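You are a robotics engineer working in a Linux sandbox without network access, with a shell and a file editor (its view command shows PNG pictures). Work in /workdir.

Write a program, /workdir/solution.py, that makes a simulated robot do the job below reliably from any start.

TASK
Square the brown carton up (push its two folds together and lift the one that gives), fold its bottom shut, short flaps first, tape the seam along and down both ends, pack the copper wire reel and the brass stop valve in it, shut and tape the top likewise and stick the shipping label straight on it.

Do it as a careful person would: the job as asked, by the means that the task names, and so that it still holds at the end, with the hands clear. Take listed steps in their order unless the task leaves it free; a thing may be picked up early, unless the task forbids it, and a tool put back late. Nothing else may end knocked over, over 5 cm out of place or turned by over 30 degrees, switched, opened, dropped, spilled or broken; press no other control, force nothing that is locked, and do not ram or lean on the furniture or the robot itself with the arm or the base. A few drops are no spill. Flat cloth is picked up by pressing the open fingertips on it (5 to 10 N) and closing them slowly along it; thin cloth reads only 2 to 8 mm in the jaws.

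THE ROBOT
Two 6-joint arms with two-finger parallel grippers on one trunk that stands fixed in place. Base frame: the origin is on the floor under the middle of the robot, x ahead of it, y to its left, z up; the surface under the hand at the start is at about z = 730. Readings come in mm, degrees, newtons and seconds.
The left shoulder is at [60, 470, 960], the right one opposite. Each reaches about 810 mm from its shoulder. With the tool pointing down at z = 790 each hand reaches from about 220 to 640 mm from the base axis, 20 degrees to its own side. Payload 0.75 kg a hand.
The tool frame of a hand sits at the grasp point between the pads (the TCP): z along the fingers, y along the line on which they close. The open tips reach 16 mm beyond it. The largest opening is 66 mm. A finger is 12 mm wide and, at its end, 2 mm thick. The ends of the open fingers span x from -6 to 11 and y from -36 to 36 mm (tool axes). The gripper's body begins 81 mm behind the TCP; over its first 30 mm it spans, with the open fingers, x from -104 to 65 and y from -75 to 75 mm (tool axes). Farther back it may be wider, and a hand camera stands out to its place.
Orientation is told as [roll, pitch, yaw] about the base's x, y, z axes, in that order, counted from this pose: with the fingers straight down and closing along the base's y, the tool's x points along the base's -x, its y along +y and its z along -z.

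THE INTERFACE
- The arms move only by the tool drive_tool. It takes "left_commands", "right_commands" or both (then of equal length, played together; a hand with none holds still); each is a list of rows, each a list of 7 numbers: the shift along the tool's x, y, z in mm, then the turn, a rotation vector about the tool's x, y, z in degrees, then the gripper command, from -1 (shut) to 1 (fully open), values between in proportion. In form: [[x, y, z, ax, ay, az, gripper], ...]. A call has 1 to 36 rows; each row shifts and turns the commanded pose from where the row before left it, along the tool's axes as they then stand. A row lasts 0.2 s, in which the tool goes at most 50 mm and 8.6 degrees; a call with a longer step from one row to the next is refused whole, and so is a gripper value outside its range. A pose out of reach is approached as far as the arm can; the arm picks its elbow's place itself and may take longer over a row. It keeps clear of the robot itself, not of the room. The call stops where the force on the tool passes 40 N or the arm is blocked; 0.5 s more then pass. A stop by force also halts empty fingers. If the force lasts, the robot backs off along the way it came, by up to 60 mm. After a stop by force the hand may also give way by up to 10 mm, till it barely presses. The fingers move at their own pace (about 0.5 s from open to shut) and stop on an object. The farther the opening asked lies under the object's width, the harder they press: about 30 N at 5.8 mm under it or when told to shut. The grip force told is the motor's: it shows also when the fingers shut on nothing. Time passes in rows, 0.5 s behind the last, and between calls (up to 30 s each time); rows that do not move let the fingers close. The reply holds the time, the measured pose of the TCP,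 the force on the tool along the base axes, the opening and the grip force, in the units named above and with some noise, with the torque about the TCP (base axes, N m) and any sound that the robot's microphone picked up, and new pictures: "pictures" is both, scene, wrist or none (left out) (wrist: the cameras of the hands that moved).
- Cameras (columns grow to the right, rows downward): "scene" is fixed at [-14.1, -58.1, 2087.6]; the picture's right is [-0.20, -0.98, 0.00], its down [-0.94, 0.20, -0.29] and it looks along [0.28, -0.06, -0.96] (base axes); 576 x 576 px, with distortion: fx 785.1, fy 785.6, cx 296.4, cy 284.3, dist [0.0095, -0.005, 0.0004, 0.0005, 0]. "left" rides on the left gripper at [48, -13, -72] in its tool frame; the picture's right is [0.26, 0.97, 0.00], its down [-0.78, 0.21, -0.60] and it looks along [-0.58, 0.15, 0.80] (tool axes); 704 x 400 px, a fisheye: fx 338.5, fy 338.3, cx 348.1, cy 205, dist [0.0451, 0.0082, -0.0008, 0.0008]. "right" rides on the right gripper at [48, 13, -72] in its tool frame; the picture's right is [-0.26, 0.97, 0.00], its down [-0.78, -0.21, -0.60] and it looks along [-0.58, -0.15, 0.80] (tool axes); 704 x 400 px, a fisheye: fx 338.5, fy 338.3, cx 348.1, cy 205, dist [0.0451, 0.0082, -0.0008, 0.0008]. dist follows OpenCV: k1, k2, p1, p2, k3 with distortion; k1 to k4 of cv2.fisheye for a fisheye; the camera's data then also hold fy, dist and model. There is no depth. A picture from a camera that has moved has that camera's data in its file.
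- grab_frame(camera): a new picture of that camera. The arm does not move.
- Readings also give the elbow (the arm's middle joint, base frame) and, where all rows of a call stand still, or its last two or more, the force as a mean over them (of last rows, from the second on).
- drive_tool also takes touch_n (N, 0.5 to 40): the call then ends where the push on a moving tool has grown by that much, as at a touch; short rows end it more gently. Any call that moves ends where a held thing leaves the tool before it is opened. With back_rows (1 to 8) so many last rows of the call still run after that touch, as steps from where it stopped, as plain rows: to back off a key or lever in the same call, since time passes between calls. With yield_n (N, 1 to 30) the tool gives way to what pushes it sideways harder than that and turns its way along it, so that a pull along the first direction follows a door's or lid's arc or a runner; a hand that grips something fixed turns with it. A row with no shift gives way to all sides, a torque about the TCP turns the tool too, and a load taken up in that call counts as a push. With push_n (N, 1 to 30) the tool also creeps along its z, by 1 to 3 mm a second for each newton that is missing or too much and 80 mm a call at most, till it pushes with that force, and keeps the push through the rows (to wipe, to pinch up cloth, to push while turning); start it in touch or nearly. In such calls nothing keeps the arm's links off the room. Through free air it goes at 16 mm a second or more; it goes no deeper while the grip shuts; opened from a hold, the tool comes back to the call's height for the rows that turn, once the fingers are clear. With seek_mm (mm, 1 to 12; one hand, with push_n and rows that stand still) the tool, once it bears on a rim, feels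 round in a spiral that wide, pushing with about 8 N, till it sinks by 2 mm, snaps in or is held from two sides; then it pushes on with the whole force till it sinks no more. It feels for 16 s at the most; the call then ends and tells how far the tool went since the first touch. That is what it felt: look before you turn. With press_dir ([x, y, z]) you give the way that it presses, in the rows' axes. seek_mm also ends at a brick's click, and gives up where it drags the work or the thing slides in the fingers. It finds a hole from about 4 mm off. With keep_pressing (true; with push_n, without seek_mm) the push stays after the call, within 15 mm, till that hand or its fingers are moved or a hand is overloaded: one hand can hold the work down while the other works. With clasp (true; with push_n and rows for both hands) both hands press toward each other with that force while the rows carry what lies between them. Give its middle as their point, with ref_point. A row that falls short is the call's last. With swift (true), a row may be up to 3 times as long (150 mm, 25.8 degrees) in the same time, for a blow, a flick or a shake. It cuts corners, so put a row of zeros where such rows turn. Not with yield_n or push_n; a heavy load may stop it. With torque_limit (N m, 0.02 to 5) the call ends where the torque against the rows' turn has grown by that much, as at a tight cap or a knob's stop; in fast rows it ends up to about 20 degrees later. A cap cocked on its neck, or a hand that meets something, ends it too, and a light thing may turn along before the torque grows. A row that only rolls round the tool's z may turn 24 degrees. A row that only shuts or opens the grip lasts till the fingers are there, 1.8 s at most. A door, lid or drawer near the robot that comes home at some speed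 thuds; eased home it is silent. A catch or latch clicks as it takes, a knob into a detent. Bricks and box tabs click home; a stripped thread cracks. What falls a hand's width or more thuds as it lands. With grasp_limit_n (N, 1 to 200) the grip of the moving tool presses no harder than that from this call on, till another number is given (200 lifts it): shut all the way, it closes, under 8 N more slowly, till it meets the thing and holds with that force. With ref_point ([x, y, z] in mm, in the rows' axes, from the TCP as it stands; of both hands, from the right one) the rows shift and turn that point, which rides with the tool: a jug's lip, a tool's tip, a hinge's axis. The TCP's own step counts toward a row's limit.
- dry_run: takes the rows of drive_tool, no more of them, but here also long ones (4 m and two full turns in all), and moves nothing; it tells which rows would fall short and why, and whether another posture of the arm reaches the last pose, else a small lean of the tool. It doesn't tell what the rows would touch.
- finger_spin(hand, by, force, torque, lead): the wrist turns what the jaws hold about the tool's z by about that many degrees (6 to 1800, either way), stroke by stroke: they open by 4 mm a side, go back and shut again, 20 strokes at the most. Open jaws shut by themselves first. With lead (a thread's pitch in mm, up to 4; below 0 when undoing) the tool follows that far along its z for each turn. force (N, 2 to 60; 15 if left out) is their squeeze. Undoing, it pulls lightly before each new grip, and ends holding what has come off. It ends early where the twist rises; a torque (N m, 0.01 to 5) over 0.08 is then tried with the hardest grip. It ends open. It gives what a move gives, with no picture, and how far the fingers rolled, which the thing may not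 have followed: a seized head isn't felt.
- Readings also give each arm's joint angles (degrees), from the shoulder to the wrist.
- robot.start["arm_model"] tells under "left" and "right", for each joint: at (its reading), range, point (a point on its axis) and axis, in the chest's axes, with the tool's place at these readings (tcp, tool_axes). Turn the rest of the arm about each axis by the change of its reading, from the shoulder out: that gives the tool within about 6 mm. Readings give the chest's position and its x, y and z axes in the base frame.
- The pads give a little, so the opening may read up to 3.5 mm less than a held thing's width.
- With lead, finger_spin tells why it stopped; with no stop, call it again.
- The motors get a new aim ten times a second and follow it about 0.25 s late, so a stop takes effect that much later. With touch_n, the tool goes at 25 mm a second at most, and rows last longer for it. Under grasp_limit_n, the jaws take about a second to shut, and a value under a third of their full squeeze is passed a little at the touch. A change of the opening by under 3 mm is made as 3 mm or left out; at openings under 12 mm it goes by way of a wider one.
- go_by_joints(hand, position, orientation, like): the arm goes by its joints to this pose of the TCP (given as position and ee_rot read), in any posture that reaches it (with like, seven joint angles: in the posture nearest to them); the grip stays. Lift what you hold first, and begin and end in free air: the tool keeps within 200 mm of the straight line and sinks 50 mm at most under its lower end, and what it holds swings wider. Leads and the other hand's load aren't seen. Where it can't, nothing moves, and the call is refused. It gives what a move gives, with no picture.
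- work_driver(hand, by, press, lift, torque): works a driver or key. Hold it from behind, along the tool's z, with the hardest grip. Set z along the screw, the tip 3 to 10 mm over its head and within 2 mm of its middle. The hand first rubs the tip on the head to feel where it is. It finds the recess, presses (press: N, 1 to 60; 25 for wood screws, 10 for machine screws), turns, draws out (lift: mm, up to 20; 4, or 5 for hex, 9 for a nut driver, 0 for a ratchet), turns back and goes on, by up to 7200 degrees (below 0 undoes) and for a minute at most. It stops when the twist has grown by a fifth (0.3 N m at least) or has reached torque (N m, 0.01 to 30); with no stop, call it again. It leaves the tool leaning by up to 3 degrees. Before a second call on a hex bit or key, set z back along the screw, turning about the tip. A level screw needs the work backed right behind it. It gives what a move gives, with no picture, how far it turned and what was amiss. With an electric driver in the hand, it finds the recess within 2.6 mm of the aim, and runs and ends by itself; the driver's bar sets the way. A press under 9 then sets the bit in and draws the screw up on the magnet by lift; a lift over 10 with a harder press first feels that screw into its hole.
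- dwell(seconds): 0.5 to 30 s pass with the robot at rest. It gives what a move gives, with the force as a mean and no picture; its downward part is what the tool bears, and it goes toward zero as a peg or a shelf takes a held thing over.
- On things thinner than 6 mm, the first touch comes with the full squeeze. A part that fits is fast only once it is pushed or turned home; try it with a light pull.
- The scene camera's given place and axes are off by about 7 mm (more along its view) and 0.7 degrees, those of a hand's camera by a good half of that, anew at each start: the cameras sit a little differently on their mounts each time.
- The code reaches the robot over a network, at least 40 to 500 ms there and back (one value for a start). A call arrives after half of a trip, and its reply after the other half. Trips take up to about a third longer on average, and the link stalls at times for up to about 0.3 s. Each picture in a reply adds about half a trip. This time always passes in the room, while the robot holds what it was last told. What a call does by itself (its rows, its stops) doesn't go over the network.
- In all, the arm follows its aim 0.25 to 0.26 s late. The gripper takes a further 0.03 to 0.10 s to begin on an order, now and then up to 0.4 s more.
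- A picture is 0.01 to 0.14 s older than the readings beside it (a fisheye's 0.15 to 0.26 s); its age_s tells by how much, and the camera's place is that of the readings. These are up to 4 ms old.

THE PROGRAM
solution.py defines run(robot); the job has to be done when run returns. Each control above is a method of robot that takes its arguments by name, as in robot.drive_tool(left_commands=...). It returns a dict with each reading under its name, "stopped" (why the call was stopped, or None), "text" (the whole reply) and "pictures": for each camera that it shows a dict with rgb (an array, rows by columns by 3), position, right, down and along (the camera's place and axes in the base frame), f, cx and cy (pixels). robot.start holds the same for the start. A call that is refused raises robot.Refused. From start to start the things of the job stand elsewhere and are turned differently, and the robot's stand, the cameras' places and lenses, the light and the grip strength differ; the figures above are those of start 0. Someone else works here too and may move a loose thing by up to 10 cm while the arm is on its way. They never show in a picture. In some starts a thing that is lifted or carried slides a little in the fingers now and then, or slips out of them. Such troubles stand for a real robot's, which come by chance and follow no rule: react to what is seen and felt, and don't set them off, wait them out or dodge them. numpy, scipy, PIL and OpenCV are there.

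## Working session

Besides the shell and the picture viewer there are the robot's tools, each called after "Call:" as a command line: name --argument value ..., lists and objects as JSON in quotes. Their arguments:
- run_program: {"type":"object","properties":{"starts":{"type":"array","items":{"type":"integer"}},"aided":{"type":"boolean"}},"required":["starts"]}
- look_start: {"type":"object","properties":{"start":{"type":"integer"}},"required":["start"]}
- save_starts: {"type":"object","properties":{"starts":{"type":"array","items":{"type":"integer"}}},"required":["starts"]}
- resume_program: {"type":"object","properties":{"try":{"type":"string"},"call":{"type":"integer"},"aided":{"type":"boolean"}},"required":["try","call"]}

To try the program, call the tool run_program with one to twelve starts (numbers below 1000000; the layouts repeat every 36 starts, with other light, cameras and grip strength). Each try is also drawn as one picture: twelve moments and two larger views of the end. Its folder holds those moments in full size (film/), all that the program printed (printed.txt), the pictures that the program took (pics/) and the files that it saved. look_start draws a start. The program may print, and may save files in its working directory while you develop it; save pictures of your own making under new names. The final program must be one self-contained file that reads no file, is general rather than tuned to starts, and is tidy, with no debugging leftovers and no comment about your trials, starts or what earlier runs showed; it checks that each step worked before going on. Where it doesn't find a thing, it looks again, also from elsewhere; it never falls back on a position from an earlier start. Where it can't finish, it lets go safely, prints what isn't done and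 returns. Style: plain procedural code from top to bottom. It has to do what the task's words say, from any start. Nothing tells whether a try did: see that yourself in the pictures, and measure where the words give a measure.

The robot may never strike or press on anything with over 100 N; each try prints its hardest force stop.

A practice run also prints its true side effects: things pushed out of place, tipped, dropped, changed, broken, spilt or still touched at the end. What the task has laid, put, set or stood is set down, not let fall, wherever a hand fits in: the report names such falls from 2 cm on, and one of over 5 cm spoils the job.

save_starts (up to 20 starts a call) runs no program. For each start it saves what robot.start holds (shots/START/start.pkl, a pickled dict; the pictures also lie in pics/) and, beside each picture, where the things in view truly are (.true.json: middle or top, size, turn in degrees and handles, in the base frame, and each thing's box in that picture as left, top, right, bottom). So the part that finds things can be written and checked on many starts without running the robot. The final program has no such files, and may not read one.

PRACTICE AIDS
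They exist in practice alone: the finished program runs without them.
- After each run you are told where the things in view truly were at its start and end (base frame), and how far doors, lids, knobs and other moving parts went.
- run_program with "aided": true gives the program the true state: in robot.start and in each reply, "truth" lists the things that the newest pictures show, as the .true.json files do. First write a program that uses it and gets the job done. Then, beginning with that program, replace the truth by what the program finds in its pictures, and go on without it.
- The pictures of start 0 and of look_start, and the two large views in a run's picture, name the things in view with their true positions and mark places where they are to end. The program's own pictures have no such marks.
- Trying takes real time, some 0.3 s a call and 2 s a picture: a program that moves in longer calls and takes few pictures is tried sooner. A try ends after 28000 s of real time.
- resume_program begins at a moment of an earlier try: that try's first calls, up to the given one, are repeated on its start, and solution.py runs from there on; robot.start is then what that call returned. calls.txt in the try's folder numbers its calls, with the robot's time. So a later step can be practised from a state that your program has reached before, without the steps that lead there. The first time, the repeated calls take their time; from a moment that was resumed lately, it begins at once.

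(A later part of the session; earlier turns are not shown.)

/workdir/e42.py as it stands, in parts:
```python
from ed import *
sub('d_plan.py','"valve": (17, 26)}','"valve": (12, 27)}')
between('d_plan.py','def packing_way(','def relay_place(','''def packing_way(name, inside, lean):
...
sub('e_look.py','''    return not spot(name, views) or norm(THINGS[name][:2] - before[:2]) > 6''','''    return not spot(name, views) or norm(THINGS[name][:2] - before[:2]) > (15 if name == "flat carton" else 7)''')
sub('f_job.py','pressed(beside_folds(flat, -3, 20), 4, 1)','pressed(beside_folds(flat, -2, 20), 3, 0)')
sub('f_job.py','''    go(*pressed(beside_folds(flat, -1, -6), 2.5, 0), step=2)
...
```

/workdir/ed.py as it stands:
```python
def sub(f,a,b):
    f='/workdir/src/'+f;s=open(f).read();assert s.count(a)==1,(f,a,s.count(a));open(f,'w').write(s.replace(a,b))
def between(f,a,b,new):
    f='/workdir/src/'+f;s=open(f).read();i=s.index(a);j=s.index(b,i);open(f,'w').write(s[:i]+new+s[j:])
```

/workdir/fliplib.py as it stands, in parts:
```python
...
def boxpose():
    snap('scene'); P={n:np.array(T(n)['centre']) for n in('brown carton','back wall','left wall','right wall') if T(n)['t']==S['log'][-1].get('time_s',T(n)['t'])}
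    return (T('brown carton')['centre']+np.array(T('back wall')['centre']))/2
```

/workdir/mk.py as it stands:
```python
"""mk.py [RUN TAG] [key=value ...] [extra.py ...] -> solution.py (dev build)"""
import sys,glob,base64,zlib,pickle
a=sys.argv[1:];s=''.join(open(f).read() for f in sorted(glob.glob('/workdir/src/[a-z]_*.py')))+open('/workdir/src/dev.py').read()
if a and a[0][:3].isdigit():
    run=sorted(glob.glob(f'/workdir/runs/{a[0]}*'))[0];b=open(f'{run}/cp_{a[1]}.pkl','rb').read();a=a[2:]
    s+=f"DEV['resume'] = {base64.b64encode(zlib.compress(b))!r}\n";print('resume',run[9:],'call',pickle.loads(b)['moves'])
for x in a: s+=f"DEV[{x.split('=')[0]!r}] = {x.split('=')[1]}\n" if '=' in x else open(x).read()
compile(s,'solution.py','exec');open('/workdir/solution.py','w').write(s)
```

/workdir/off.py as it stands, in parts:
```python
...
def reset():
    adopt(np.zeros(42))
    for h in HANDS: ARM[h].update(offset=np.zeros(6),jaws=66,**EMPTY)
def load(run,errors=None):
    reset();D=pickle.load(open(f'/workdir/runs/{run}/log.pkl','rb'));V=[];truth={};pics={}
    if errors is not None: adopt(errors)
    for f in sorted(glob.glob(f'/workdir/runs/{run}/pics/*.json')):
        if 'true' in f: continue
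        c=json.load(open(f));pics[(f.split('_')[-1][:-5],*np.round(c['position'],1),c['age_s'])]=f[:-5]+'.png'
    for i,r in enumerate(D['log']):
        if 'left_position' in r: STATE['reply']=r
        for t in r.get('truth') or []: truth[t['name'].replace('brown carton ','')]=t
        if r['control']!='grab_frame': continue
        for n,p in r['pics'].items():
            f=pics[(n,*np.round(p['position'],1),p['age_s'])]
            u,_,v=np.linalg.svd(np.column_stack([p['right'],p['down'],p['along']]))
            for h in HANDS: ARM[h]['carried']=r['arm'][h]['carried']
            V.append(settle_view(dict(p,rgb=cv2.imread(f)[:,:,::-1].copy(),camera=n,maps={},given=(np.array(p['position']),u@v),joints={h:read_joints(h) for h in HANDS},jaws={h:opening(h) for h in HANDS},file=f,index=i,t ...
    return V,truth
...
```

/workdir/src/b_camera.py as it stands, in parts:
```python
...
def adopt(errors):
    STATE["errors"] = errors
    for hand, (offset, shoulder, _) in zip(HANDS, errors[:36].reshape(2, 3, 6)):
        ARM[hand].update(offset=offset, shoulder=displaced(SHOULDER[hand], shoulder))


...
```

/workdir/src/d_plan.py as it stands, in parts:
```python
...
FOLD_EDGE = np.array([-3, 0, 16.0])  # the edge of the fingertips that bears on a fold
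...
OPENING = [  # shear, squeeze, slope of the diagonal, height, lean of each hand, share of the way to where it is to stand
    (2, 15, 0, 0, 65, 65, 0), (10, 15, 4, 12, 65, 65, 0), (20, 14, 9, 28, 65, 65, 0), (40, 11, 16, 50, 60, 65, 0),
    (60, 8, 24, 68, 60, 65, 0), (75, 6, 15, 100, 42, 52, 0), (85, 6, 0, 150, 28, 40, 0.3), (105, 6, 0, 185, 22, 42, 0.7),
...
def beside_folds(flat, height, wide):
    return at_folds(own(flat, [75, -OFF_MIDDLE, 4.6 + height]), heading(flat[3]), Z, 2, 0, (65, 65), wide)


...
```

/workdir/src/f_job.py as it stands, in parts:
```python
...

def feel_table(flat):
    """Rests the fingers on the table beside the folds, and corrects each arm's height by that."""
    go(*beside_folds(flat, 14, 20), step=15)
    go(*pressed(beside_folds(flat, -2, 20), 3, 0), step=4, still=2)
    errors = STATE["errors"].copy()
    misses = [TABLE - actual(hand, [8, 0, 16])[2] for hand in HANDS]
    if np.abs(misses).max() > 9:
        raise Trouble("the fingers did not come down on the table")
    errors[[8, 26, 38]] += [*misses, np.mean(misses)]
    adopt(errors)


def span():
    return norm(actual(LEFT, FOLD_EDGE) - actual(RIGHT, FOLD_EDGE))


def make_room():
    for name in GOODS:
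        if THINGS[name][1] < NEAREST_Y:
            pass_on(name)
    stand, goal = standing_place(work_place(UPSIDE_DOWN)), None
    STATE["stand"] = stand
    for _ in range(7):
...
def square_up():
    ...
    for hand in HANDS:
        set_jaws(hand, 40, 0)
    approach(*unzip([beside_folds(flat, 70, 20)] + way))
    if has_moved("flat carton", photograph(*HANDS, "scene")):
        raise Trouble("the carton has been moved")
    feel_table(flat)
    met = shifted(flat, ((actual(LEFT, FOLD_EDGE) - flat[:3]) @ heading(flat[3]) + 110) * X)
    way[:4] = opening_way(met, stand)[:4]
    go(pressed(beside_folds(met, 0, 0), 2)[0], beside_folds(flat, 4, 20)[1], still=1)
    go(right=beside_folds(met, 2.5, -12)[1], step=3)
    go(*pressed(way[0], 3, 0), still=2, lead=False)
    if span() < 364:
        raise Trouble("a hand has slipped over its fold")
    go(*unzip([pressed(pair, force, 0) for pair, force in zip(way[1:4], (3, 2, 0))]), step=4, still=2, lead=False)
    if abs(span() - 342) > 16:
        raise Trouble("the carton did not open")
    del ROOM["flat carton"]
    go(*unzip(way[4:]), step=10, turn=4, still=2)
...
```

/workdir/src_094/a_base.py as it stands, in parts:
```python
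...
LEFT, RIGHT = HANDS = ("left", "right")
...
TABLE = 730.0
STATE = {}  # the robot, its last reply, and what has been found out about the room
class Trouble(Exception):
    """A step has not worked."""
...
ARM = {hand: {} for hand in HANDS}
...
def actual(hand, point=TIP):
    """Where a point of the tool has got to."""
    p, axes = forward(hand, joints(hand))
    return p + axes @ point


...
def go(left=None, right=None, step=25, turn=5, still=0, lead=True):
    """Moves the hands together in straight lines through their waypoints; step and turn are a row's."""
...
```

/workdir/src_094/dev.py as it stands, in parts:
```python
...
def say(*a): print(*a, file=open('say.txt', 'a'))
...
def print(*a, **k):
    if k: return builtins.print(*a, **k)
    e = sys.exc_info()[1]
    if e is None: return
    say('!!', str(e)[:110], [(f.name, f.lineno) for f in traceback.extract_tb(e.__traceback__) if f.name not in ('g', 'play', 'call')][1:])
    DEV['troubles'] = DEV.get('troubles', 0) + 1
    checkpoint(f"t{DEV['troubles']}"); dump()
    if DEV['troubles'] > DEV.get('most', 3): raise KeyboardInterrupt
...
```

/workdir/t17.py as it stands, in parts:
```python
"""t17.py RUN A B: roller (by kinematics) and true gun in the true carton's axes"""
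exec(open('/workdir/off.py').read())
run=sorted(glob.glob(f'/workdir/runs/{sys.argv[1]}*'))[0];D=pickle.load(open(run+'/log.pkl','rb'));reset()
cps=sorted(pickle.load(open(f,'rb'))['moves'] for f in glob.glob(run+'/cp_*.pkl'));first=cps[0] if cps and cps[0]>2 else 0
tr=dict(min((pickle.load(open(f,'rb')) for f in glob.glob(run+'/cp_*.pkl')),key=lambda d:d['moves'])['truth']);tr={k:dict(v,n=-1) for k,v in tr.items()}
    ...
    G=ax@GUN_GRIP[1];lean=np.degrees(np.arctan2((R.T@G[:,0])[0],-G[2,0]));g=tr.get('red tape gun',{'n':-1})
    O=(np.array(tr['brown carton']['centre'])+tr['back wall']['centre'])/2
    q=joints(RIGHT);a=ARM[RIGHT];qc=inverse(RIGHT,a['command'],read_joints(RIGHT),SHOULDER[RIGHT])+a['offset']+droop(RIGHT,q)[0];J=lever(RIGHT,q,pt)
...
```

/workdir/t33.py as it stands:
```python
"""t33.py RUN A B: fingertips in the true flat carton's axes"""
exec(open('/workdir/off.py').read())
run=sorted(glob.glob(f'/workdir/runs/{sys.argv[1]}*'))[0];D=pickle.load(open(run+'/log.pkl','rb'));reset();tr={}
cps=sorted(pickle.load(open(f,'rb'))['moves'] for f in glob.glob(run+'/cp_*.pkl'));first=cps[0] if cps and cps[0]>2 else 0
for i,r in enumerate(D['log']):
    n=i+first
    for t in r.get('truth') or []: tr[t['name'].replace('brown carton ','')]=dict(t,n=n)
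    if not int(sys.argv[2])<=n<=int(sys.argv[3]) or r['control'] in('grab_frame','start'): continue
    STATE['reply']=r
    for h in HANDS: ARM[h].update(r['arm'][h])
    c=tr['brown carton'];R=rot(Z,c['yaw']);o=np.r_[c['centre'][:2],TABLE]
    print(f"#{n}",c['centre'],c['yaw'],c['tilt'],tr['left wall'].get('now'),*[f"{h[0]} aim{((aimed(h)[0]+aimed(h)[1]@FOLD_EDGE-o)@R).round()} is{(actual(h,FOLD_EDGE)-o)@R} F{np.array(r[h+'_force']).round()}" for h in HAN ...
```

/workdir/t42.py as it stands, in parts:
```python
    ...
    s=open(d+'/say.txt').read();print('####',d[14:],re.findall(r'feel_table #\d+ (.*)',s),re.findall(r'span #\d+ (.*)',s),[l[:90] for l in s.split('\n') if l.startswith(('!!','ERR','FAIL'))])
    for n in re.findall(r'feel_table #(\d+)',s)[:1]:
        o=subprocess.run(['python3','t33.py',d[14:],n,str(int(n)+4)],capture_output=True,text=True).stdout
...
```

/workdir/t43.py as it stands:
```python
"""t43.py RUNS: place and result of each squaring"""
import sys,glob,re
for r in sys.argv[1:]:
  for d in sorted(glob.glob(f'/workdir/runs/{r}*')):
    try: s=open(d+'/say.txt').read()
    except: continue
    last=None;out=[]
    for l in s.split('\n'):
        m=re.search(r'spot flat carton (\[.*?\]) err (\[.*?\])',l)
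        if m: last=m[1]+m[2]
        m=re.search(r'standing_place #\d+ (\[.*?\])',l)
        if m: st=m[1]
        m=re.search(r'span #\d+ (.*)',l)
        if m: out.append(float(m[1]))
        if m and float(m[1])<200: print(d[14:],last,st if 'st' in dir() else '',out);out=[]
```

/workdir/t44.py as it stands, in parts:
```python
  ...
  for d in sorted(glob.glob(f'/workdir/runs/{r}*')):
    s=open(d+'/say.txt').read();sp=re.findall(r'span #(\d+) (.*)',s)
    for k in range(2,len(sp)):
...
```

```bash
cd /workdir && cat > t45.py <<'EOF'
"""t45.py RUN A B: heights of the hinges"""
exec(open('/workdir/off.py').read())
for run in sorted(glob.glob(f'/workdir/runs/{sys.argv[1]}*')):
  D=pickle.load(open(run+'/log.pkl','rb'));reset();tr={}
  import re
  n0=int(re.findall(r'feel_table #(\d+)',open(run+'/say.txt').read())[0]);o=[]
  cps=sorted(pickle.load(open(f,'rb'))['moves'] for f in glob.glob(run+'/cp_*.pkl'));first=cps[0] if cps and cps[0]>2 else 0
  for i,r in enumerate(D['log']):
    n=i+first
    for t in r.get('truth') or []: tr[t['name'].replace('brown carton ','')]=dict(t,n=n)
    if not n0+int(sys.argv[2])<=n<=n0+int(sys.argv[3]): continue
    STATE['reply']=r
    for h in HANDS: ARM[h].update(r['arm'][h])
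    o.append(f"{[int(tr[k]['pivot'][2]-730) for k in ('left wall','right wall','back wall') if 'pivot' in tr[k]]} L{actual(LEFT,FOLD_EDGE)[2]-730:.0f} R{actual(RIGHT,FOLD_EDGE)[2]-730:.0f}")
  print(run[14:],' | '.join(o))
print({k:tr[k] for k in ('left wall','right wall','back wall')})
EOF
python3 t45.py 096 1 4; python3 t45.py 094 0 3
```

```text
096_start0 [9, 3, 9] L5 R9 | [10, 3, 8] L5 R8 | [11, 3, 9] L5 R8 | [123, 3, 103] L23 R103
096_start10 [9, 3, 9] L5 R8 | [10, 3, 7] L5 R7 | [10, 3, 7] L6 R7 | [127, 3, 101] L30 R100
096_start11 [9, 3, 9] L5 R10 | [10, 3, 8] L5 R10 | [11, 4, 9] L5 R9 | [130, 3, 105] L28 R104
096_start12 [9, 3, 9] L5 R7 | [10, 3, 7] L5 R7 | [10, 4, 7] L5 R7 | [111, 4, 99] L15 R98
096_start13 [9, 3, 9] L5 R8 | [11, 3, 6] L5 R6 | [13, 4, 5] L5 R6 | [126, 3, 99] L25 R99
096_start15 [9, 3, 9] L5 R9 | [10, 3, 7] L5 R7 | [11, 3, 6] L5 R5 | [120, 3, 100] L18 R99
096_start16 [9, 3, 9] L5 R8 | [10, 3, 8] L5 R7 | [10, 4, 8] L6 R8 | [127, 3, 102] L28 R102
096_start17 [9, 3, 9] L5 R8 | [10, 3, 6] L5 R6 | [13, 4, 5] L5 R5 | [129, 3, 101] L26 R100
096_start2 [9, 3, 9] L5 R10 | [10, 3, 6] L5 R6 | [11, 3, 6] L5 R6 | [123, 3, 100] L27 R100
096_start4 [9, 3, 9] L5 R10 | [10, 3, 8] L5 R8 | [10, 3, 8] L5 R7 | [122, 3, 103] L23 R102
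096_start8 [9, 4, 9] L5 R8 | [10, 3, 8] L5 R7 | [10, 3, 8] L5 R5 | [118, 3, 101] L21 R100
096_start9 [9, 3, 9] L5 R10 | [10, 3, 8] L5 R7 | [10, 3, 8] L5 R7 | [118, 3, 102] L19 R101
{'left wall': {'name': 'brown carton left wall', 'centre': [495.0, -79.0, 856.0], 'moves': 'turns', 'axis': [0.0, 0.0, 1.0], 'pivot': [537.0, -141.0, 856.0], 'now': 99.7, 'shut_open': [90.0, 0.0], 'n': 79}, 'right wall': {'name': 'brown carton right wall', 'centre': [293.0, -175.0, 856.0], 'moves': 'turns', 'axis': [0.0, 0.0, 1.0], 'pivot': [251.0, -112.0, 856.0], 'now': 99.7, 'shut_open': [90.0, 0.0], 'n': 79}, 'back wall': {'name': 'brown carton back wall', 'centre': [438.0, -190.0, 856.0], 'moves': 'turns', 'axis': [0.0, 0.0, 1.0], 'pivot': [337.0, -235.0, 856.0], 'now': 80.3, 'shut_open': [90.0, 0.0], 'n': 79}}
094_start5 [9, 3, 9] L6 R6 | [9, 3, 9] L5 R7 | [10, 3, 8] L5 R8 | [117, 3, 105] L15 R105
094_start6 [9, 3, 9] L4 R3 | [9, 3, 9] L5 R5 | [9, 3, 9] L5 R6 | [9, 3, 9] L5 R6
094_start7 [9, 3, 9] L5 R6 | [9, 3, 9] L5 R5 | [10, 4, 8] L5 R7 | [118, 3, 106] L17 R105
094_start8 [9, 3, 9] L3 R3 | [9, 3, 9] L4 R4 | [10, 4, 8] L5 R6 | [117, 4, 103] L17 R102
{'left wall': {'name': 'brown carton left wall', 'centre': [291.0, -151.0, 782.0], 'moves': 'turns', 'axis': [0.0, 0.0, -1.0], 'pivot': [299.0, -226.0, 782.0], 'now': 91.0, 'shut_open': [90.0, 0.0], 'n': 394}, 'right wall': {'name': 'brown carton right wall', 'centre': [513.0, -126.0, 782.0], 'moves': 'turns', 'axis': [0.0, 0.0, -1.0], 'pivot': [504.0, -52.0, 782.0], 'now': 91.0, 'shut_open': [90.0, 0.0], 'n': 394}, 'back wall': {'name': 'brown carton back wall', 'centre': [409.0, -215.0, 782.0], 'moves': 'turns', 'axis': [0.0, 0.0, -1.0], 'pivot': [518.0, -201.0, 782.0], 'now': 89.0, 'shut_open': [90.0, 0.0], 'n': 394}}
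```

```bash
cd /workdir && cat > x.py <<'EOF'
from ed import *
between('f_job.py','def feel_table(flat):','def span():','''def feel_table(flat):
    """Lowers the fingers beside the folds till they bear on the table, and corrects each arm's height by that."""
    def borne(hand):
        return STATE["reply"][hand + "_force"][2]

    go(*beside_folds(flat, 16, 20), step=15)
    go(*beside_folds(flat, 9, 20), step=3, still=1)
    free = {hand: borne(hand) for hand in HANDS}
    for height in range(6, -11, -2):
        poses = {hand: pose for hand, pose in zip(HANDS, beside_folds(flat, height, 20)) if borne(hand) < free[hand] + 9}
        if not poses:
            break
        go(**poses, still=1)
    errors = STATE["errors"].copy()
    misses = [TABLE - actual(hand, [8, 0, 16])[2] for hand in HANDS]
    if np.abs(misses).max() > 8:
        raise Trouble("the fingers did not come down on the table")
    errors[[8, 26, 38]] += [*misses, np.mean(misses)]
    adopt(errors)


''')
sub('f_job.py','''beside_folds(flat, 4, 20)[1], still=1)
    go(right=beside_folds(met, 2.5, -12)[1], step=3)''','''beside_folds(flat, 2, 20)[1], still=1)
    go(right=beside_folds(met, 5.5, -12)[1], step=3)''')
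sub('d_plan.py','(2, 15, 0, 0, 65, 65, 0), (10,','(2, 15, 1.3, 4, 65, 65, 0), (10,')
EOF
python3 x.py; cat ed.py; grep -n "def feel_table" -A24 src/f_job.py | tail -8; python3 mk.py stop=2 most=0
```

```text
def sub(f,a,b):
    f='/workdir/src/'+f;s=open(f).read();assert s.count(a)==1,(f,a,s.count(a));open(f,'w').write(s.replace(a,b))
def between(f,a,b,new):
    f='/workdir/src/'+f;s=open(f).read();i=s.index(a);j=s.index(b,i);open(f,'w').write(s[:i]+new+s[j:])
62-    errors[[8, 26, 38]] += [*misses, np.mean(misses)]
63-    adopt(errors)
64-
65-
66-def span():
67-    return norm(actual(LEFT, FOLD_EDGE) - actual(RIGHT, FOLD_EDGE))
68-
69-
```

Call:
run_program --starts '[13,15,17,2,18,19]' --aided true

```text
start 13: the program ran to its end; ended at 109 s after 50 calls; force stops 0; side effects: carton back is still touched; picture: runs/097_start13/film.png
truly, at the start (base frame, mm): brown carton middle [408.0, -43.0, 732.0], turned -94.0 degrees; copper wire reel middle [331.0, 189.0, 749.0], turned -27.0 degrees; brown carton inside top [363.0, -40.0, 808.0], turned -94.0 degrees; brass stop valve middle [443.0, 182.0, 750.0], turned -67.0 degrees; shipping label middle [548.0, 258.0, 805.0], turned -122.0 degrees; brown carton front bottom flap middle [319.0, -37.0, 732.0], turned to 0.0 degrees (shut 90.0, open 0.0); brown carton left bottom flap middle [326.0, -2.0, 738.0], turned to 0.0 degrees (shut 90.0, open 0.0); terminal block middle [407.0, 383.0, 748.0], turned -90.0 degrees; brown carton back bottom flap middle [308.0, -186.0, 741.0], turned to 0.0 degrees (shut 90.0, open 0.0); label feeder middle [570.0, 245.0, 767.0], turned -122.0 degrees; brown carton left wall middle [410.0, -8.0, 738.0], turned to 2.0 degrees (shut 90.0, open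 0.0); brown carton back wall middle [396.0, -193.0, 741.0], turned to 178.0 degrees (shut 90.0, open 0.0); shaft cap middle [469.0, 425.0, 746.0], turned -90.0 degrees; terminal cover middle [531.0, 386.0, 751.0], turned -90.0 degrees; thumb nut middle [407.0, 480.0, 747.0], turned 90.0 degrees; brown carton left top flap middle [495.0, -15.0, 738.0], turned to 0.0 degrees (shut 90.0, open 0.0)
truly, at the end (base frame, mm): brown carton middle [391.0, -68.0, 733.0], turned -87.0 degrees; copper wire reel middle [331.0, 189.0, 749.0], turned -27.0 degrees; brown carton inside top [346.0, -72.0, 810.0], turned -87.0 degrees; brass stop valve middle [443.0, 182.0, 750.0], turned -67.0 degrees; shipping label middle [548.0, 258.0, 805.0], turned -122.0 degrees; brown carton right wall middle [399.0, -254.0, 733.0], turned to 2.0 degrees (shut 90.0, open 0.0); brown carton right bottom flap middle [314.0, -257.0, 733.0], turned to 0.0 degrees (shut 90.0, open 0.0); brown carton back wall middle [398.0, -218.0, 740.0], turned to 178.0 degrees (shut 90.0, open 0.0); brown carton back bottom flap middle [309.0, -222.0, 740.0], turned to 0.0 degrees (shut 90.0, open 0.0); brown carton left wall middle [389.0, -33.0, 740.0], turned to 2.0 degrees (shut 90.0, open 0.0); brown carton left bottom flap middle [304.0, -37.0, 740.0], turned to 0.0 degrees (shut 90.0, open 0.0); brown carton right top flap middle [484.0, -250.0, 733.0], turned to 0.0 degrees (shut 90.0, open 0.0); brown carton left top flap middle [474.0, -30.0, 740.0], turned to 0.0 degrees (shut 90.0, open 0.0); brown carton back top flap middle [486.0, -214.0, 740.0], turned to 0.0 degrees (shut 90.0, open 0.0); brown carton front bottom flap middle [302.0, -72.0, 733.0], turned to 0.0 degrees (shut 90.0, open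 0.0); brown carton front top flap middle [480.0, -64.0, 733.0], turned to 0.0 degrees (shut 90.0, open 0.0)
truly, parts that move: brown carton front bottom flap turns from 90 (shut) to 0 (open) degrees: 0 at the start, 0 to 0 on the way, 0 at the end; brown carton left bottom flap turns from 90 (shut) to 0 (open) degrees: 0 at the start, 0 to 0 on the way, 0 at the end; brown carton back bottom flap turns from 90 (shut) to 0 (open) degrees: 0 at the start, 0 to 0 on the way, 0 at the end; brown carton left wall turns from 90 (shut) to 0 (open) degrees: 2 at the start, 2 to 2 on the way, 2 at the end; brown carton back wall turns from 90 (shut) to 0 (open) degrees: 178 at the start, 178 to 178 on the way, 178 at the end; brown carton left top flap turns from 90 (shut) to 0 (open) degrees: 0 at the start, 0 to 0 on the way, 0 at the end; brown carton back top flap turns from 90 (shut) to 0 (open) degrees: 0 at the start, 0 to 0 on the way, 0 at the end; brown carton front top flap turns from 90 (shut) to 0 (open) degrees: 0 at the start, 0 to 0 on the way, 0 at the end

start 15: the program ran to its end; ended at 178 s after 78 calls; force stops 0; side effects: none; picture: runs/097_start15/film.png
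truly, at the start (base frame, mm): copper wire reel middle [297.0, 229.0, 749.0], turned 164.0 degrees; brown carton inside top [451.0, -60.0, 808.0], turned -90.0 degrees; brass stop valve middle [330.0, 86.0, 750.0], turned -7.0 degrees; shipping label middle [555.0, 148.0, 805.0], turned -78.0 degrees; brown carton back bottom flap middle [407.0, -210.0, 741.0], turned to 0.0 degrees (shut 90.0, open 0.0); brown carton front bottom flap middle [407.0, -60.0, 732.0], turned to 0.0 degrees (shut 90.0, open 0.0); brown carton left bottom flap middle [411.0, -25.0, 738.0], turned to 0.0 degrees (shut 90.0, open 0.0); brown carton back wall middle [495.0, -210.0, 741.0], turned to 178.0 degrees (shut 90.0, open 0.0); brown carton left wall middle [496.0, -25.0, 738.0], turned to 2.0 degrees (shut 90.0, open 0.0); terminal block middle [357.0, 333.0, 748.0], turned -90.0 degrees; brown carton back top flap middle [584.0, -210.0, 741.0], turned to 0.0 degrees (shut 90.0, open 0.0); brown carton front top flap middle [585.0, -60.0, 732.0], turned to 0.0 degrees (shut 90.0, open 0.0); brown carton left top flap middle [581.0, -25.0, 738.0], turned to 0.0 degrees (shut 90.0, open 0.0); terminal cover middle [481.0, 336.0, 751.0], turned -90.0 degrees; shaft cap middle [419.0, 375.0, 746.0], turned -90.0 degrees; label feeder middle [580.0, 154.0, 767.0], turned -78.0 degrees
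truly, at the end (base frame, mm): brown carton middle [420.0, -114.0, 732.0], turned -107.0 degrees; copper wire reel middle [297.0, 229.0, 749.0], turned 164.0 degrees; brown carton inside top [377.0, -101.0, 808.0], turned -107.0 degrees; brass stop valve middle [330.0, 86.0, 750.0], turned -7.0 degrees; shipping label middle [555.0, 148.0, 805.0], turned -78.0 degrees; brown carton left bottom flap middle [349.0, -56.0, 738.0], turned to 0.0 degrees (shut 90.0, open 0.0); brown carton left wall middle [430.0, -80.0, 738.0], turned to 2.0 degrees (shut 90.0, open 0.0); brown carton right wall middle [367.0, -291.0, 734.0], turned to 2.0 degrees (shut 90.0, open 0.0); brown carton front bottom flap middle [335.0, -88.0, 732.0], turned to 0.2 degrees (shut 90.0, open 0.0); brown carton right bottom flap middle [286.0, -267.0, 734.0], turned to 0.1 degrees (shut 90.0, open 0.0); brown carton back wall middle [377.0, -258.0, 741.0], turned to 178.0 degrees (shut 90.0, open 0.0); brown carton right top flap middle [448.0, -315.0, 734.0], turned to -0.0 degrees (shut 90.0, open 0.0); brown carton back bottom flap middle [292.0, -232.0, 741.0], turned to 0.3 degrees (shut 90.0, open 0.0); brown carton left top flap middle [511.0, -105.0, 738.0], turned to 0.0 degrees (shut 90.0, open 0.0); brown carton front top flap middle [505.0, -139.0, 732.0], turned to 0.0 degrees (shut 90.0, open 0.0); brown carton back top flap middle [462.0, -283.0, 741.0], turned to 0.0 degrees (shut 90.0, open 0.0)
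truly, parts that move: brown carton back bottom flap turns from 90 (shut) to 0 (open) degrees: 0 at the start, 0 to 0.5 on the way, 0.3 at the end; brown carton front bottom flap turns from 90 (shut) to 0 (open) degrees: 0 at the start, 0 to 0.2 on the way, 0.2 at the end; brown carton left bottom flap turns from 90 (shut) to 0 (open) degrees: 0 at the start, 0 to 0 on the way, 0 at the end; brown carton back wall turns from 90 (shut) to 0 (open) degrees: 178 at the start, 178 to 178 on the way, 178 at the end; brown carton left wall turns from 90 (shut) to 0 (open) degrees: 2 at the start, 2 to 2 on the way, 2 at the end; brown carton back top flap turns from 90 (shut) to 0 (open) degrees: 0 at the start, 0 to 0 on the way, 0 at the end; brown carton front top flap turns from 90 (shut) to 0 (open) degrees: 0 at the start, 0 to 0 on the way, 0 at the end; brown carton left top flap turns from 90 (shut) to 0 (open) degrees: 0 at the start, 0 to 0 on the way, 0 at the end

start 17: the program ran to its end; ended at 130 s after 66 calls; force stops 0; side effects: carton back is still touched; picture: runs/097_start17/film.png
truly, at the start (base frame, mm): brown carton middle [470.0, -80.0, 732.0], turned -90.0 degrees; copper wire reel middle [327.0, 241.0, 749.0], turned -43.0 degrees; brown carton inside top [425.0, -80.0, 808.0], turned -90.0 degrees; brass stop valve middle [321.0, 79.0, 750.0], turned 32.0 degrees; shipping label middle [565.0, 155.0, 805.0], turned -90.0 degrees; brown carton front bottom flap middle [381.0, -80.0, 732.0], turned to 0.0 degrees (shut 90.0, open 0.0); brown carton left bottom flap middle [385.0, -45.0, 738.0], turned to 0.0 degrees (shut 90.0, open 0.0); brown carton back bottom flap middle [381.0, -230.0, 741.0], turned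 to 0.0 degrees (shut 90.0, open 0.0); brown carton left wall middle [470.0, -45.0, 738.0], turned to 2.0 degrees (shut 90.0, open 0.0); brown carton back wall middle [470.0, -230.0, 741.0], turned to 178.0 degrees (shut 90.0, open 0.0); terminal block middle [407.0, 333.0, 748.0], turned -90.0 degrees; brown carton left top flap middle [555.0, -45.0, 738.0], turned to 0.0 degrees (shut 90.0, open 0.0); brown carton front top flap middle [559.0, -80.0, 732.0], turned to 0.0 degrees (shut 90.0, open 0.0); shaft cap middle [469.0, 375.0, 746.0], turned -90.0 degrees; terminal cover middle [531.0, 336.0, 751.0], turned -90.0 degrees; label feeder middle [591.0, 155.0, 767.0], turned -90.0 degrees
truly, at the end (base frame, mm): brown carton middle [385.0, -146.0, 733.0], turned -97.0 degrees; copper wire reel middle [327.0, 241.0, 749.0], turned -43.0 degrees; brown carton inside top [341.0, -141.0, 809.0], turned -97.0 degrees; brass stop valve middle [321.0, 79.0, 750.0], turned 32.0 degrees; shipping label middle [565.0, 155.0, 805.0], turned -90.0 degrees; brown carton right wall middle [362.0, -330.0, 734.0], turned to 2.0 degrees (shut 90.0, open 0.0); brown carton right bottom flap middle [278.0, -319.0, 734.0], turned to 0.1 degrees (shut 90.0, open 0.0); brown carton back wall middle [367.0, -295.0, 741.0], turned to 178.0 degrees (shut 90.0, open 0.0); brown carton back bottom flap middle [279.0, -284.0, 741.0], turned to 0.0 degrees (shut 90.0, open 0.0); brown carton left wall middle [390.0, -111.0, 739.0], turned to 2.0 degrees (shut 90.0, open 0.0); brown carton left bottom flap middle [305.0, -100.0, 739.0], turned to 0.0 degrees (shut 90.0, open 0.0); brown carton right top flap middle [447.0, -340.0, 734.0], turned to 0.1 degrees (shut 90.0, open 0.0);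 brown carton back top flap middle [455.0, -306.0, 741.0], turned to 0.0 degrees (shut 90.0, open 0.0); brown carton left top flap middle [474.0, -122.0, 739.0], turned to 0.0 degrees (shut 90.0, open 0.0); brown carton front bottom flap middle [297.0, -135.0, 733.0], turned to 0.2 degrees (shut 90.0, open 0.0); brown carton front top flap middle [473.0, -157.0, 733.0], turned to 0.0 degrees (shut 90.0, open 0.0)
truly, parts that move: brown carton front bottom flap turns from 90 (shut) to 0 (open) degrees: 0 at the start, 0 to 0.2 on the way, 0.2 at the end; brown carton left bottom flap turns from 90 (shut) to 0 (open) degrees: 0 at the start, 0 to 0 on the way, 0 at the end; brown carton back bottom flap turns from 90 (shut) to 0 (open) degrees: 0 at the start, 0 to 0 on the way, 0 at the end; brown carton left wall turns from 90 (shut) to 0 (open) degrees: 2 at the start, 2 to 2 on the way, 2 at the end; brown carton back wall turns from 90 (shut) to 0 (open) degrees: 178 at the start, 178 to 178 on the way, 178 at the end; brown carton left top flap turns from 90 (shut) to 0 (open) degrees: 0 at the start, 0 to 0 on the way, 0 at the end; brown carton front top flap turns from 90 (shut) to 0 (open) degrees: 0 at the start, 0 to 0 on the way, 0 at the end; brown carton back top flap turns from 90 (shut) to 0 (open) degrees: 0 at the start, 0 to 0 on the way, 0 at the end

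start 2: the program ran to its end; ended at 175 s after 77 calls; force stops 0; side effects: none; picture: runs/097_start2/film.png
truly, at the start (base frame, mm): brown carton middle [473.0, -80.0, 732.0], turned -76.0 degrees; copper wire reel middle [370.0, 153.0, 749.0], turned -125.0 degrees; brown carton inside top [430.0, -91.0, 808.0], turned -76.0 degrees; brass stop valve middle [316.0, 252.0, 750.0], turned 173.0 degrees; shipping label middle [505.0, 211.0, 805.0], turned -87.0 degrees; brown carton front bottom flap middle [387.0, -101.0, 732.0], turned to 0.0 degrees (shut 90.0, open 0.0); brown carton left bottom flap middle [383.0, -66.0, 738.0], turned to 0.0 degrees (shut 90.0, open 0.0); brown carton back bottom flap middle [423.0, -247.0, 741.0], turned to 0.0 degrees (shut 90.0, open 0.0); brown carton left wall middle [465.0, -46.0, 738.0], turned to 2.0 degrees (shut 90.0, open 0.0); brown carton back wall middle [509.0, -226.0, 741.0], turned to 178.0 degrees (shut 90.0, open 0.0); label feeder middle [531.0, 213.0, 767.0], turned -87.0 degrees; terminal cover middle [481.0, 336.0, 751.0], turned -90.0 degrees; terminal block middle [357.0, 333.0, 748.0], turned -90.0 degrees; brown carton left top flap middle [548.0, -26.0, 738.0], turned to 0.0 degrees (shut 90.0, open 0.0); brown carton front top flap middle [560.0, -59.0, 732.0], turned to 0.0 degrees (shut 90.0, open 0.0); shaft cap middle [419.0, 375.0, 746.0], turned -90.0 degrees
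truly, at the end (base frame, mm): brown carton middle [403.0, -139.0, 735.0], turned -98.0 degrees; copper wire reel middle [370.0, 153.0, 749.0], turned -125.0 degrees; brown carton inside top [359.0, -135.0, 812.0], turned -98.0 degrees; brass stop valve middle [316.0, 252.0, 750.0], turned 173.0 degrees; shipping label middle [505.0, 211.0, 805.0], turned -87.0 degrees; brown carton right wall middle [376.0, -323.0, 732.0], turned to 2.0 degrees (shut 90.0, open 0.0); brown carton right bottom flap middle [292.0, -310.0, 732.0], turned to 0.1 degrees (shut 90.0, open 0.0); brown carton back wall middle [381.0, -288.0, 740.0], turned to 178.0 degrees (shut 90.0, open 0.0); brown carton back bottom flap middle [293.0, -275.0, 740.0], turned to 0.0 degrees (shut 90.0, open 0.0); brown carton left wall middle [409.0, -105.0, 743.0], turned to 2.0 degrees (shut 90.0, open 0.0); brown carton left bottom flap middle [324.0, -92.0, 743.0], turned to 0.0 degrees (shut 90.0, open 0.0); brown carton right top flap middle [460.0, -335.0, 732.0], turned to 0.1 degrees (shut 90.0, open 0.0); brown carton back top flap middle [469.0, -301.0, 740.0], turned to 0.0 degrees (shut 90.0, open 0.0); brown carton left top flap middle [493.0, -117.0, 743.0], turned to 0.0 degrees (shut 90.0, open 0.0); brown carton front bottom flap middle [315.0, -126.0, 735.0], turned to 0.2 degrees (shut 90.0, open 0.0); brown carton front top flap middle [491.0, -153.0, 735.0], turned to 0.0 degrees (shut 90.0, open 0.0)
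truly, parts that move: brown carton front bottom flap turns from 90 (shut) to 0 (open) degrees: 0 at the start, 0 to 0.2 on the way, 0.2 at the end; brown carton left bottom flap turns from 90 (shut) to 0 (open) degrees: 0 at the start, 0 to 0 on the way, 0 at the end; brown carton back bottom flap turns from 90 (shut) to 0 (open) degrees: 0 at the start, 0 to 0 on the way, 0 at the end; brown carton left wall turns from 90 (shut) to 0 (open) degrees: 2 at the start, 2 to 2 on the way, 2 at the end; brown carton back wall turns from 90 (shut) to 0 (open) degrees: 178 at the start, 178 to 178 on the way, 178 at the end; brown carton left top flap turns from 90 (shut) to 0 (open) degrees: 0 at the start, 0 to 0 on the way, 0 at the end; brown carton front top flap turns from 90 (shut) to 0 (open) degrees: 0 at the start, 0 to 0 on the way, 0 at the end; brown carton back top flap turns from 90 (shut) to 0 (open) degrees: 0 at the start, 0 to 0 on the way, 0 at the end

start 18: the program ran to its end; ended at 218 s after 91 calls; force stops 0; side effects: carton back is still touched; picture: runs/097_start18/film.png
truly, at the start (base frame, mm): copper wire reel middle [368.0, 197.0, 749.0], turned -160.0 degrees; brown carton inside top [379.0, -66.0, 808.0], turned -117.0 degrees; brass stop valve middle [273.0, 56.0, 750.0], turned -86.0 degrees; shipping label middle [513.0, 153.0, 805.0], turned -75.0 degrees; brown carton back wall middle [352.0, -220.0, 741.0], turned to 178.0 degrees (shut 90.0, open 0.0); brown carton left wall middle [435.0, -54.0, 738.0], turned to 2.0 degrees (shut 90.0, open 0.0); brown carton back top flap middle [431.0, -260.0, 741.0], turned to 0.0 degrees (shut 90.0, open 0.0); brown carton back bottom flap middle [272.0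, -180.0, 741.0], turned to 0.0 degrees (shut 90.0, open 0.0); brown carton front top flap middle [498.0, -126.0, 732.0], turned to 0.0 degrees (shut 90.0, open 0.0); brown carton front bottom flap middle [340.0, -46.0, 732.0], turned to 0.0 degrees (shut 90.0, open 0.0); brown carton left top flap middle [511.0, -93.0, 738.0], turned to 0.0 degrees (shut 90.0, open 0.0); brown carton left bottom flap middle [359.0, -16.0, 738.0], turned to 0.0 degrees (shut 90.0, open 0.0); terminal block middle [357.0, 333.0, 748.0], turned -90.0 degrees; label feeder middle [539.0, 159.0, 767.0], turned -75.0 degrees; terminal cover middle [481.0, 336.0, 751.0], turned -90.0 degrees; shaft cap middle [419.0, 375.0, 746.0], turned -90.0 degrees
truly, at the end (base frame, mm): brown carton middle [379.0, -150.0, 732.0], turned -96.0 degrees; copper wire reel middle [368.0, 197.0, 749.0], turned -160.0 degrees; brown carton inside top [334.0, -146.0, 809.0], turned -96.0 degrees; brass stop valve middle [314.0, 105.0, 750.0], turned -78.0 degrees; shipping label middle [513.0, 153.0, 805.0], turned -75.0 degrees; brown carton right wall middle [359.0, -334.0, 734.0], turned to 2.0 degrees (shut 90.0, open 0.0); brown carton back wall middle [362.0, -299.0, 741.0], turned to 178.0 degrees (shut 90.0, open 0.0); brown carton right bottom flap middle [274.0, -325.0, 734.0], turned to 0.1 degrees (shut 90.0, open 0.0); brown carton back bottom flap middle [274.0, -290.0, 741.0], turned to 0.0 degrees (shut 90.0, open 0.0); brown carton left wall middle [383.0, -115.0, 739.0], turned to 2.0 degrees (shut 90.0, open 0.0); brown carton left bottom flap middle [298.0, -106.0, 739.0], turned to -0.0 degrees (shut 90.0, open 0.0); brown carton right top flap middle [443.0, -343.0, 734.0], turned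 to 0.1 degrees (shut 90.0, open 0.0); brown carton back top flap middle [451.0, -309.0, 741.0], turned to 0.0 degrees (shut 90.0, open 0.0); brown carton front bottom flap middle [291.0, -141.0, 732.0], turned to 0.2 degrees (shut 90.0, open 0.0); brown carton left top flap middle [467.0, -125.0, 739.0], turned to 0.0 degrees (shut 90.0, open 0.0); brown carton front top flap middle [467.0, -160.0, 732.0], turned to 0.1 degrees (shut 90.0, open 0.0)
truly, parts that move: brown carton back wall turns from 90 (shut) to 0 (open) degrees: 178 at the start, 178 to 178 on the way, 178 at the end; brown carton left wall turns from 90 (shut) to 0 (open) degrees: 2 at the start, 2 to 2 on the way, 2 at the end; brown carton back top flap turns from 90 (shut) to 0 (open) degrees: 0 at the start, 0 to 0 on the way, 0 at the end; brown carton back bottom flap turns from 90 (shut) to 0 (open) degrees: 0 at the start, 0 to 0 on the way, 0 at the end; brown carton front top flap turns from 90 (shut) to 0 (open) degrees: 0 at the start, 0 to 0.1 on the way, 0.1 at the end; brown carton front bottom flap turns from 90 (shut) to 0 (open) degrees: 0 at the start, 0 to 0.2 on the way, 0.2 at the end; brown carton left top flap turns from 90 (shut) to 0 (open) degrees: 0 at the start, 0 to 0 on the way, 0 at the end; brown carton left bottom flap turns from 90 (shut) to 0 (open) degrees: 0 at the start, 0 to 0 on the way, -0 at the end

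start 19: the program ran to its end; ended at 389 s after 143 calls; force stops 0; side effects: none; picture: runs/097_start19/film.png
truly, at the start (base frame, mm): copper wire reel middle [348.0, 133.0, 749.0], turned 59.0 degrees; brown carton inside top [455.0, -66.0, 808.0], turned -126.0 degrees; brass stop valve middle [324.0, 62.0, 750.0], turned 177.0 degrees; shipping label middle [550.0, 119.0, 805.0], turned -82.0 degrees; brown carton back wall middle [404.0, -214.0, 741.0], turned to 178.0 degrees (shut 90.0, open 0.0); brown carton back bottom flap middle [332.0, -162.0, 741.0], turned to 0.0 degrees (shut 90.0, open 0.0); brown carton left bottom flap middle [443.0, -14.0, 738.0], turned to 0.0 degrees (shut 90.0, open 0.0); brown carton back top flap middle [476.0, -265.0, 741.0], turned to 0.0 degrees (shut 90.0, open 0.0); brown carton front bottom flap middle [419.0, -40.0, 732.0], turned to 0.0 degrees (shut 90.0, open 0.0); terminal block middle [357.0, 333.0, 748.0], turned -90.0 degrees; label feeder middle [576.0, 122.0, 767.0], turned -82.0 degrees; brown carton left wall middle [512.0, -63.0, 738.0], turned to 2.0 degrees (shut 90.0, open 0.0); brown carton front top flap middle [563.0, -144.0, 732.0], turned to 0.0 degrees (shut 90.0, open 0.0); terminal cover middle [481.0, 336.0, 751.0], turned -90.0 degrees; brown carton left top flap middle [581.0, -113.0, 738.0], turned to 0.0 degrees (shut 90.0, open 0.0); shaft cap middle [419.0, 375.0, 746.0], turned -90.0 degrees
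truly, at the end (base frame, mm): brown carton middle [406.0, -185.0, 732.0], turned -120.0 degrees; copper wire reel middle [348.0, 133.0, 749.0], turned 59.0 degrees; brown carton inside top [367.0, -162.0, 808.0], turned -120.0 degrees; brass stop valve middle [397.0, 69.0, 750.0], turned -176.0 degrees; shipping label middle [550.0, 119.0, 805.0], turned -82.0 degrees; brown carton back wall middle [330.0, -314.0, 741.0], turned to 178.0 degrees (shut 90.0, open 0.0); brown carton back top flap middle [407.0, -359.0, 741.0], turned to -0.3 degrees (shut 90.0, open 0.0); brown carton back bottom flap middle [253.0, -269.0, 741.0], turned to 0.0 degrees (shut 90.0, open 0.0); brown carton left wall middle [424.0, -155.0, 738.0], turned to 2.0 degrees (shut 90.0, open 0.0); brown carton front top flap middle [483.0, -230.0, 732.0], turned to 0.0 degrees (shut 90.0, open 0.0); brown carton front bottom flap middle [329.0, -140.0, 732.0], turned to 0.1 degrees (shut 90.0, open 0.0); brown carton left top flap middle [497.0, -198.0, 738.0], turned to 0.0 degrees (shut 90.0, open 0.0); brown carton left bottom flap middle [350.0, -112.0, 738.0], turned to 0.0 degrees (shut 90.0, open 0.0); red tape gun middle [505.0, -451.0, 759.0], turned 6.0 degrees; thumb nut middle [419.0, 430.0, 747.0], turned 90.0 degrees; ball bearing middle [419.0, 485.0, 745.0], turned -90.0 degrees
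truly, parts that move: brown carton back wall turns from 90 (shut) to 0 (open) degrees: 178 at the start, 178 to 178 on the way, 178 at the end; brown carton back bottom flap turns from 90 (shut) to 0 (open) degrees: 0 at the start, 0 to 0 on the way, 0 at the end; brown carton left bottom flap turns from 90 (shut) to 0 (open) degrees: 0 at the start, 0 to 0 on the way, 0 at the end; brown carton back top flap turns from 90 (shut) to 0 (open) degrees: 0 at the start, -0.3 to 0 on the way, -0.3 at the end; brown carton front bottom flap turns from 90 (shut) to 0 (open) degrees: 0 at the start, 0 to 0.1 on the way, 0.1 at the end; brown carton left wall turns from 90 (shut) to 0 (open) degrees: 2 at the start, 2 to 2 on the way, 2 at the end; brown carton front top flap turns from 90 (shut) to 0 (open) degrees: 0 at the start, 0 to 0.1 on the way, 0 at the end; brown carton left top flap turns from 90 (shut) to 0 (open) degrees: 0 at the start, 0 to 0 on the way, 0 at the end
```

```bash
cd /workdir; python3 t45.py 097 1 4 | head -6; python3 t43.py 097; python3 t33.py 097_start13 40 56 | cut -c1-220;  grep -h "!!\|ERR" runs/097*/say.txt | cut -c1-200
```

```text
097_start13 [9, 3, 9] L5 R8 | [10, 3, 8] L5 R13 | [10, 3, 7] L9 R17
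097_start15 [9, 3, 9] L5 R7 | [9, 3, 9] L6 R11 | [9, 3, 9] L15 R18
097_start17 [9, 3, 9] L5 R7 | [10, 3, 8] L5 R10 | [10, 3, 8] L10 R17
097_start18 [9, 3, 9] L5 R9 | [10, 3, 8] L5 R11 | [9, 3, 8] L11 R17
#42 [408.0, -43.0, 732.0] -94.0 0 2.0 l aim[-119.  -12.   21.] is[-120.3  -13.5   19.2] F[-2.  2.  2.] r aim[271. -13.  21.] is[271.3 -14.1  20.9] F[ 0. -0.  2.] 
#43 [408.0, -43.0, 732.0] -94.0 0 2.0 l aim[-119.  -12.   14.] is[-120.8  -13.3   11.1] F[-5.  3.  3.] r aim[271. -13.  14.] is[271.6 -11.8  13.2] F[ 2. -0.  2.] 
#44 [408.0, -43.0, 732.0] -94.0 0 2.0 l aim[-119.  -12.   11.] is[-120.1  -11.6    9.7] F[-2.  1.  2.] r aim[271. -13.  11.] is[271.8 -12.7  10.4] F[ 1. -0.  3.] 
#45 [408.0, -43.0, 732.0] -94.0 0 2.0 l aim[-119.  -12.    9.] is[-119.2  -10.5    9.4] F[-1.  2.  5.] r aim[271. -13.   9.] is[271.7 -13.    9. ] F[ 1. -0.  2.] 
#46 [408.0, -43.0, 732.0] -94.0 0 2.0 l aim[-119.  -12.    7.] is[-119.1  -10.3    9.3] F[-4.  4.  7.] r aim[271. -13.   7.] is[271.9 -13.7   6.9] F[-5. -2.  8.] 
#47 [408.0, -43.0, 732.0] -94.0 0 2.0 l aim[-119.  -12.    5.] is[-119.1  -10.1    9.2] F[-10.  10.  12.] r aim[271. -13.   5.] is[271.9 -13.4   6.7] F[-7. -4. 13.] 
#48 [408.0, -43.0, 732.0] -94.0 0 2.0 l aim[-119.  -12.    5.] is[-119.3  -10.5    4.9] F[ 5. -4. -2.] r aim[271. -13.   7.] is[271.8 -12.4   8. ] F[ 4.  0. -4.] 
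#49 [408.0, -31.0, 732.0] -94.0 0 2.0 l aim[-107.  -11.    5.] is[-108.    -9.4    4.8] F[ 4. -2. -1.] r aim[257. -12.  10.] is[259.4 -10.9  12.6] F[-1. -2. -0.] 
#50 [391.0, -68.0, 733.0] -87.0 1 2.0 l aim[-144.   21.    4.] is[-113.4  -12.     8.5] F[ 2. -1. -3.] r aim[223. -25.  12.] is[195.2 -32.3  16.6] F[-1.  1. -3.] 
!! a hand has slipped over its fold [('erect', 1903), ('square_up', 1580)]
ERR KeyboardInterrupt() [('accomplish', 1956), ('print', 2073)]
!! a hand has slipped over its fold [('erect', 1903), ('square_up', 1580)]
ERR KeyboardInterrupt() [('accomplish', 1956), ('print', 2073)]
!! a hand has slipped over its fold [('erect', 1903), ('square_up', 1580)]
ERR KeyboardInterrupt() [('accomplish', 1956), ('print', 2073)]
!! a hand has slipped over its fold [('erect', 1903), ('square_up', 1580)]
ERR KeyboardInterrupt() [('accomplish', 1956), ('print', 2073)]
!! the carton would not slide to where there is room [('erect', 1902), ('make_room', 1561)]
ERR KeyboardInterrupt() [('accomplish', 1956), ('print', 2073)]
!! a hand has slipped over its fold [('erect', 1903), ('square_up', 1580)]
ERR KeyboardInterrupt() [('accomplish', 1956), ('print', 2073)]Traceback (most recent call last):
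  File "/workdir/t45.py", line 6, in <module>
    n0=int(re.findall(r'feel_table #(\d+)',open(run+'/say.txt').read())[0]);o=[]
           ~~~~~~~~~~~~~~~~~~~~~~~~~~~~~~~~~~~~~~~~~~~~~~~~~~~~~~~~~~~~^^^
IndexError: list index out of range
```

```bash
cd /workdir && cat > x.py <<'EOF'
from ed import *
sub('f_job.py','''beside_folds(flat, 2, 20)[1], still=1)
    go(right=beside_folds(met, 5.5, -12)[1], step=3)''','''beside_folds(flat, 1.2, 20)[1], still=1)
    go(right=beside_folds(met, 2.4, -12)[1], step=3)''')
sub('d_plan.py','(2, 15, 1.3, 4, 65, 65, 0), (10,','(2, 15, 0.5, 1.6, 65, 65, 0), (10,')
EOF
python3 x.py; cut -c1-200 runs/097_start19/say.txt; grep -h "feel_table" runs/097*/say.txt
```

```text
== 0 call 2 t2.1
   spot flat carton [ 486.  -92. -126.] err [-4.6, -0.4, -0.0] sc 0.58
   spot reel [345. 133.   0.] err [-3.4, -0.4, -59.0] sc 0.71
   spot valve [320.  61. -11.] err [-4.1, -0.9, -8.0] sc 0.78
   spot gun [ 499. -444.    0.] err [-5.4, 1.1, -0.5] sc 0.81
   spot label [545. 118. -82.] err [-4.5, -1.3, -0.4] sc 0.84
== 1 call 33 t66.2
   relay_place #33 [390.  67.   0.] m7
   spot valve [320.  62. -16.] err [-3.6, -0.3, -13.0] sc 0.77
   spot valve [320.  62.   8.] err [-4.1, 0.2, 11.0] sc 0.85
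   pick #42 w 30.7 66.0
   relay_place #42 [390.  67.   0.] m7
   set_down #47 w 46.8 66.0
   work_place #47 [ 415. -110.    0.] m25
   standing_place #47 [ 380. -125.   30.] m18
   spot flat carton [ 485.  -91. -126.] err [-6.3, 1.3, 0.2] sc 0.47
   squaring_place #51 [ 380. -180. -105.] m9
   spot flat carton [ 484.  -95. -126.] err [-6.7, -2.8, -0.3] sc 0.44
   slide #59 w 65.7 0.0
   spot flat carton [ 447. -134. -124.] err [-6.6, -0.6, -0.1] sc 0.52
   spot flat carton [ 449. -130. -124.] err [-4.9, 2.8, -0.1] sc 0.46
   slide #73 w 65.7 0.0
   spot flat carton [ 420. -166. -123.] err [-5.8, -0.6, -0.2] sc 0.53
   spot flat carton [ 418. -168. -123.] err [-7.8, -3.3, -0.3] sc 0.47
   slide #87 w 65.7 0.0
   spot flat carton [ 404. -181. -121.] err [-5.9, 0.3, -0.2] sc 0.53
   spot flat carton [ 403. -183. -121.] err [-7.0, -2.1, -0.2] sc 0.46
   slide #101 w 65.7 0.0
   spot flat carton [ 400. -185. -121.] err [-5.7, 0.2, -0.8] sc 0.53
   spot flat carton [ 399. -187. -121.] err [-6.9, -2.0, -0.8] sc 0.44
   slide #115 w 65.7 0.0
   spot flat carton [ 400. -184. -121.] err [-5.7, 0.5, -0.7] sc 0.53
   spot flat carton [ 399. -187. -121.] err [-7.4, -1.9, -0.6] sc 0.44
   slide #129 w 65.7 0.0
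   spot flat carton [ 400. -184. -121.] err [-5.7, 0.5, -0.6] sc 0.53
   spot flat carton [ 399. -187. -121.] err [-7.1, -1.5, -0.6] sc 0.46
   slide #143 w 65.7 0.0
!! the carton would not slide to where there is room [('erect', 1902), ('make_room', 1561)]
== t1 call 143 t389.1
ERR KeyboardInterrupt() [('accomplish', 1956), ('print', 2073)]
== err call 143 t389.1
   feel_table #47 [-3.3, -2.3]
   feel_table #75 [0.7, 0.6]
   feel_table #63 [-2.7, -1.4]
   feel_table #88 [1.7, 0.8]
   feel_table #74 [-2.9, -2.3]
```

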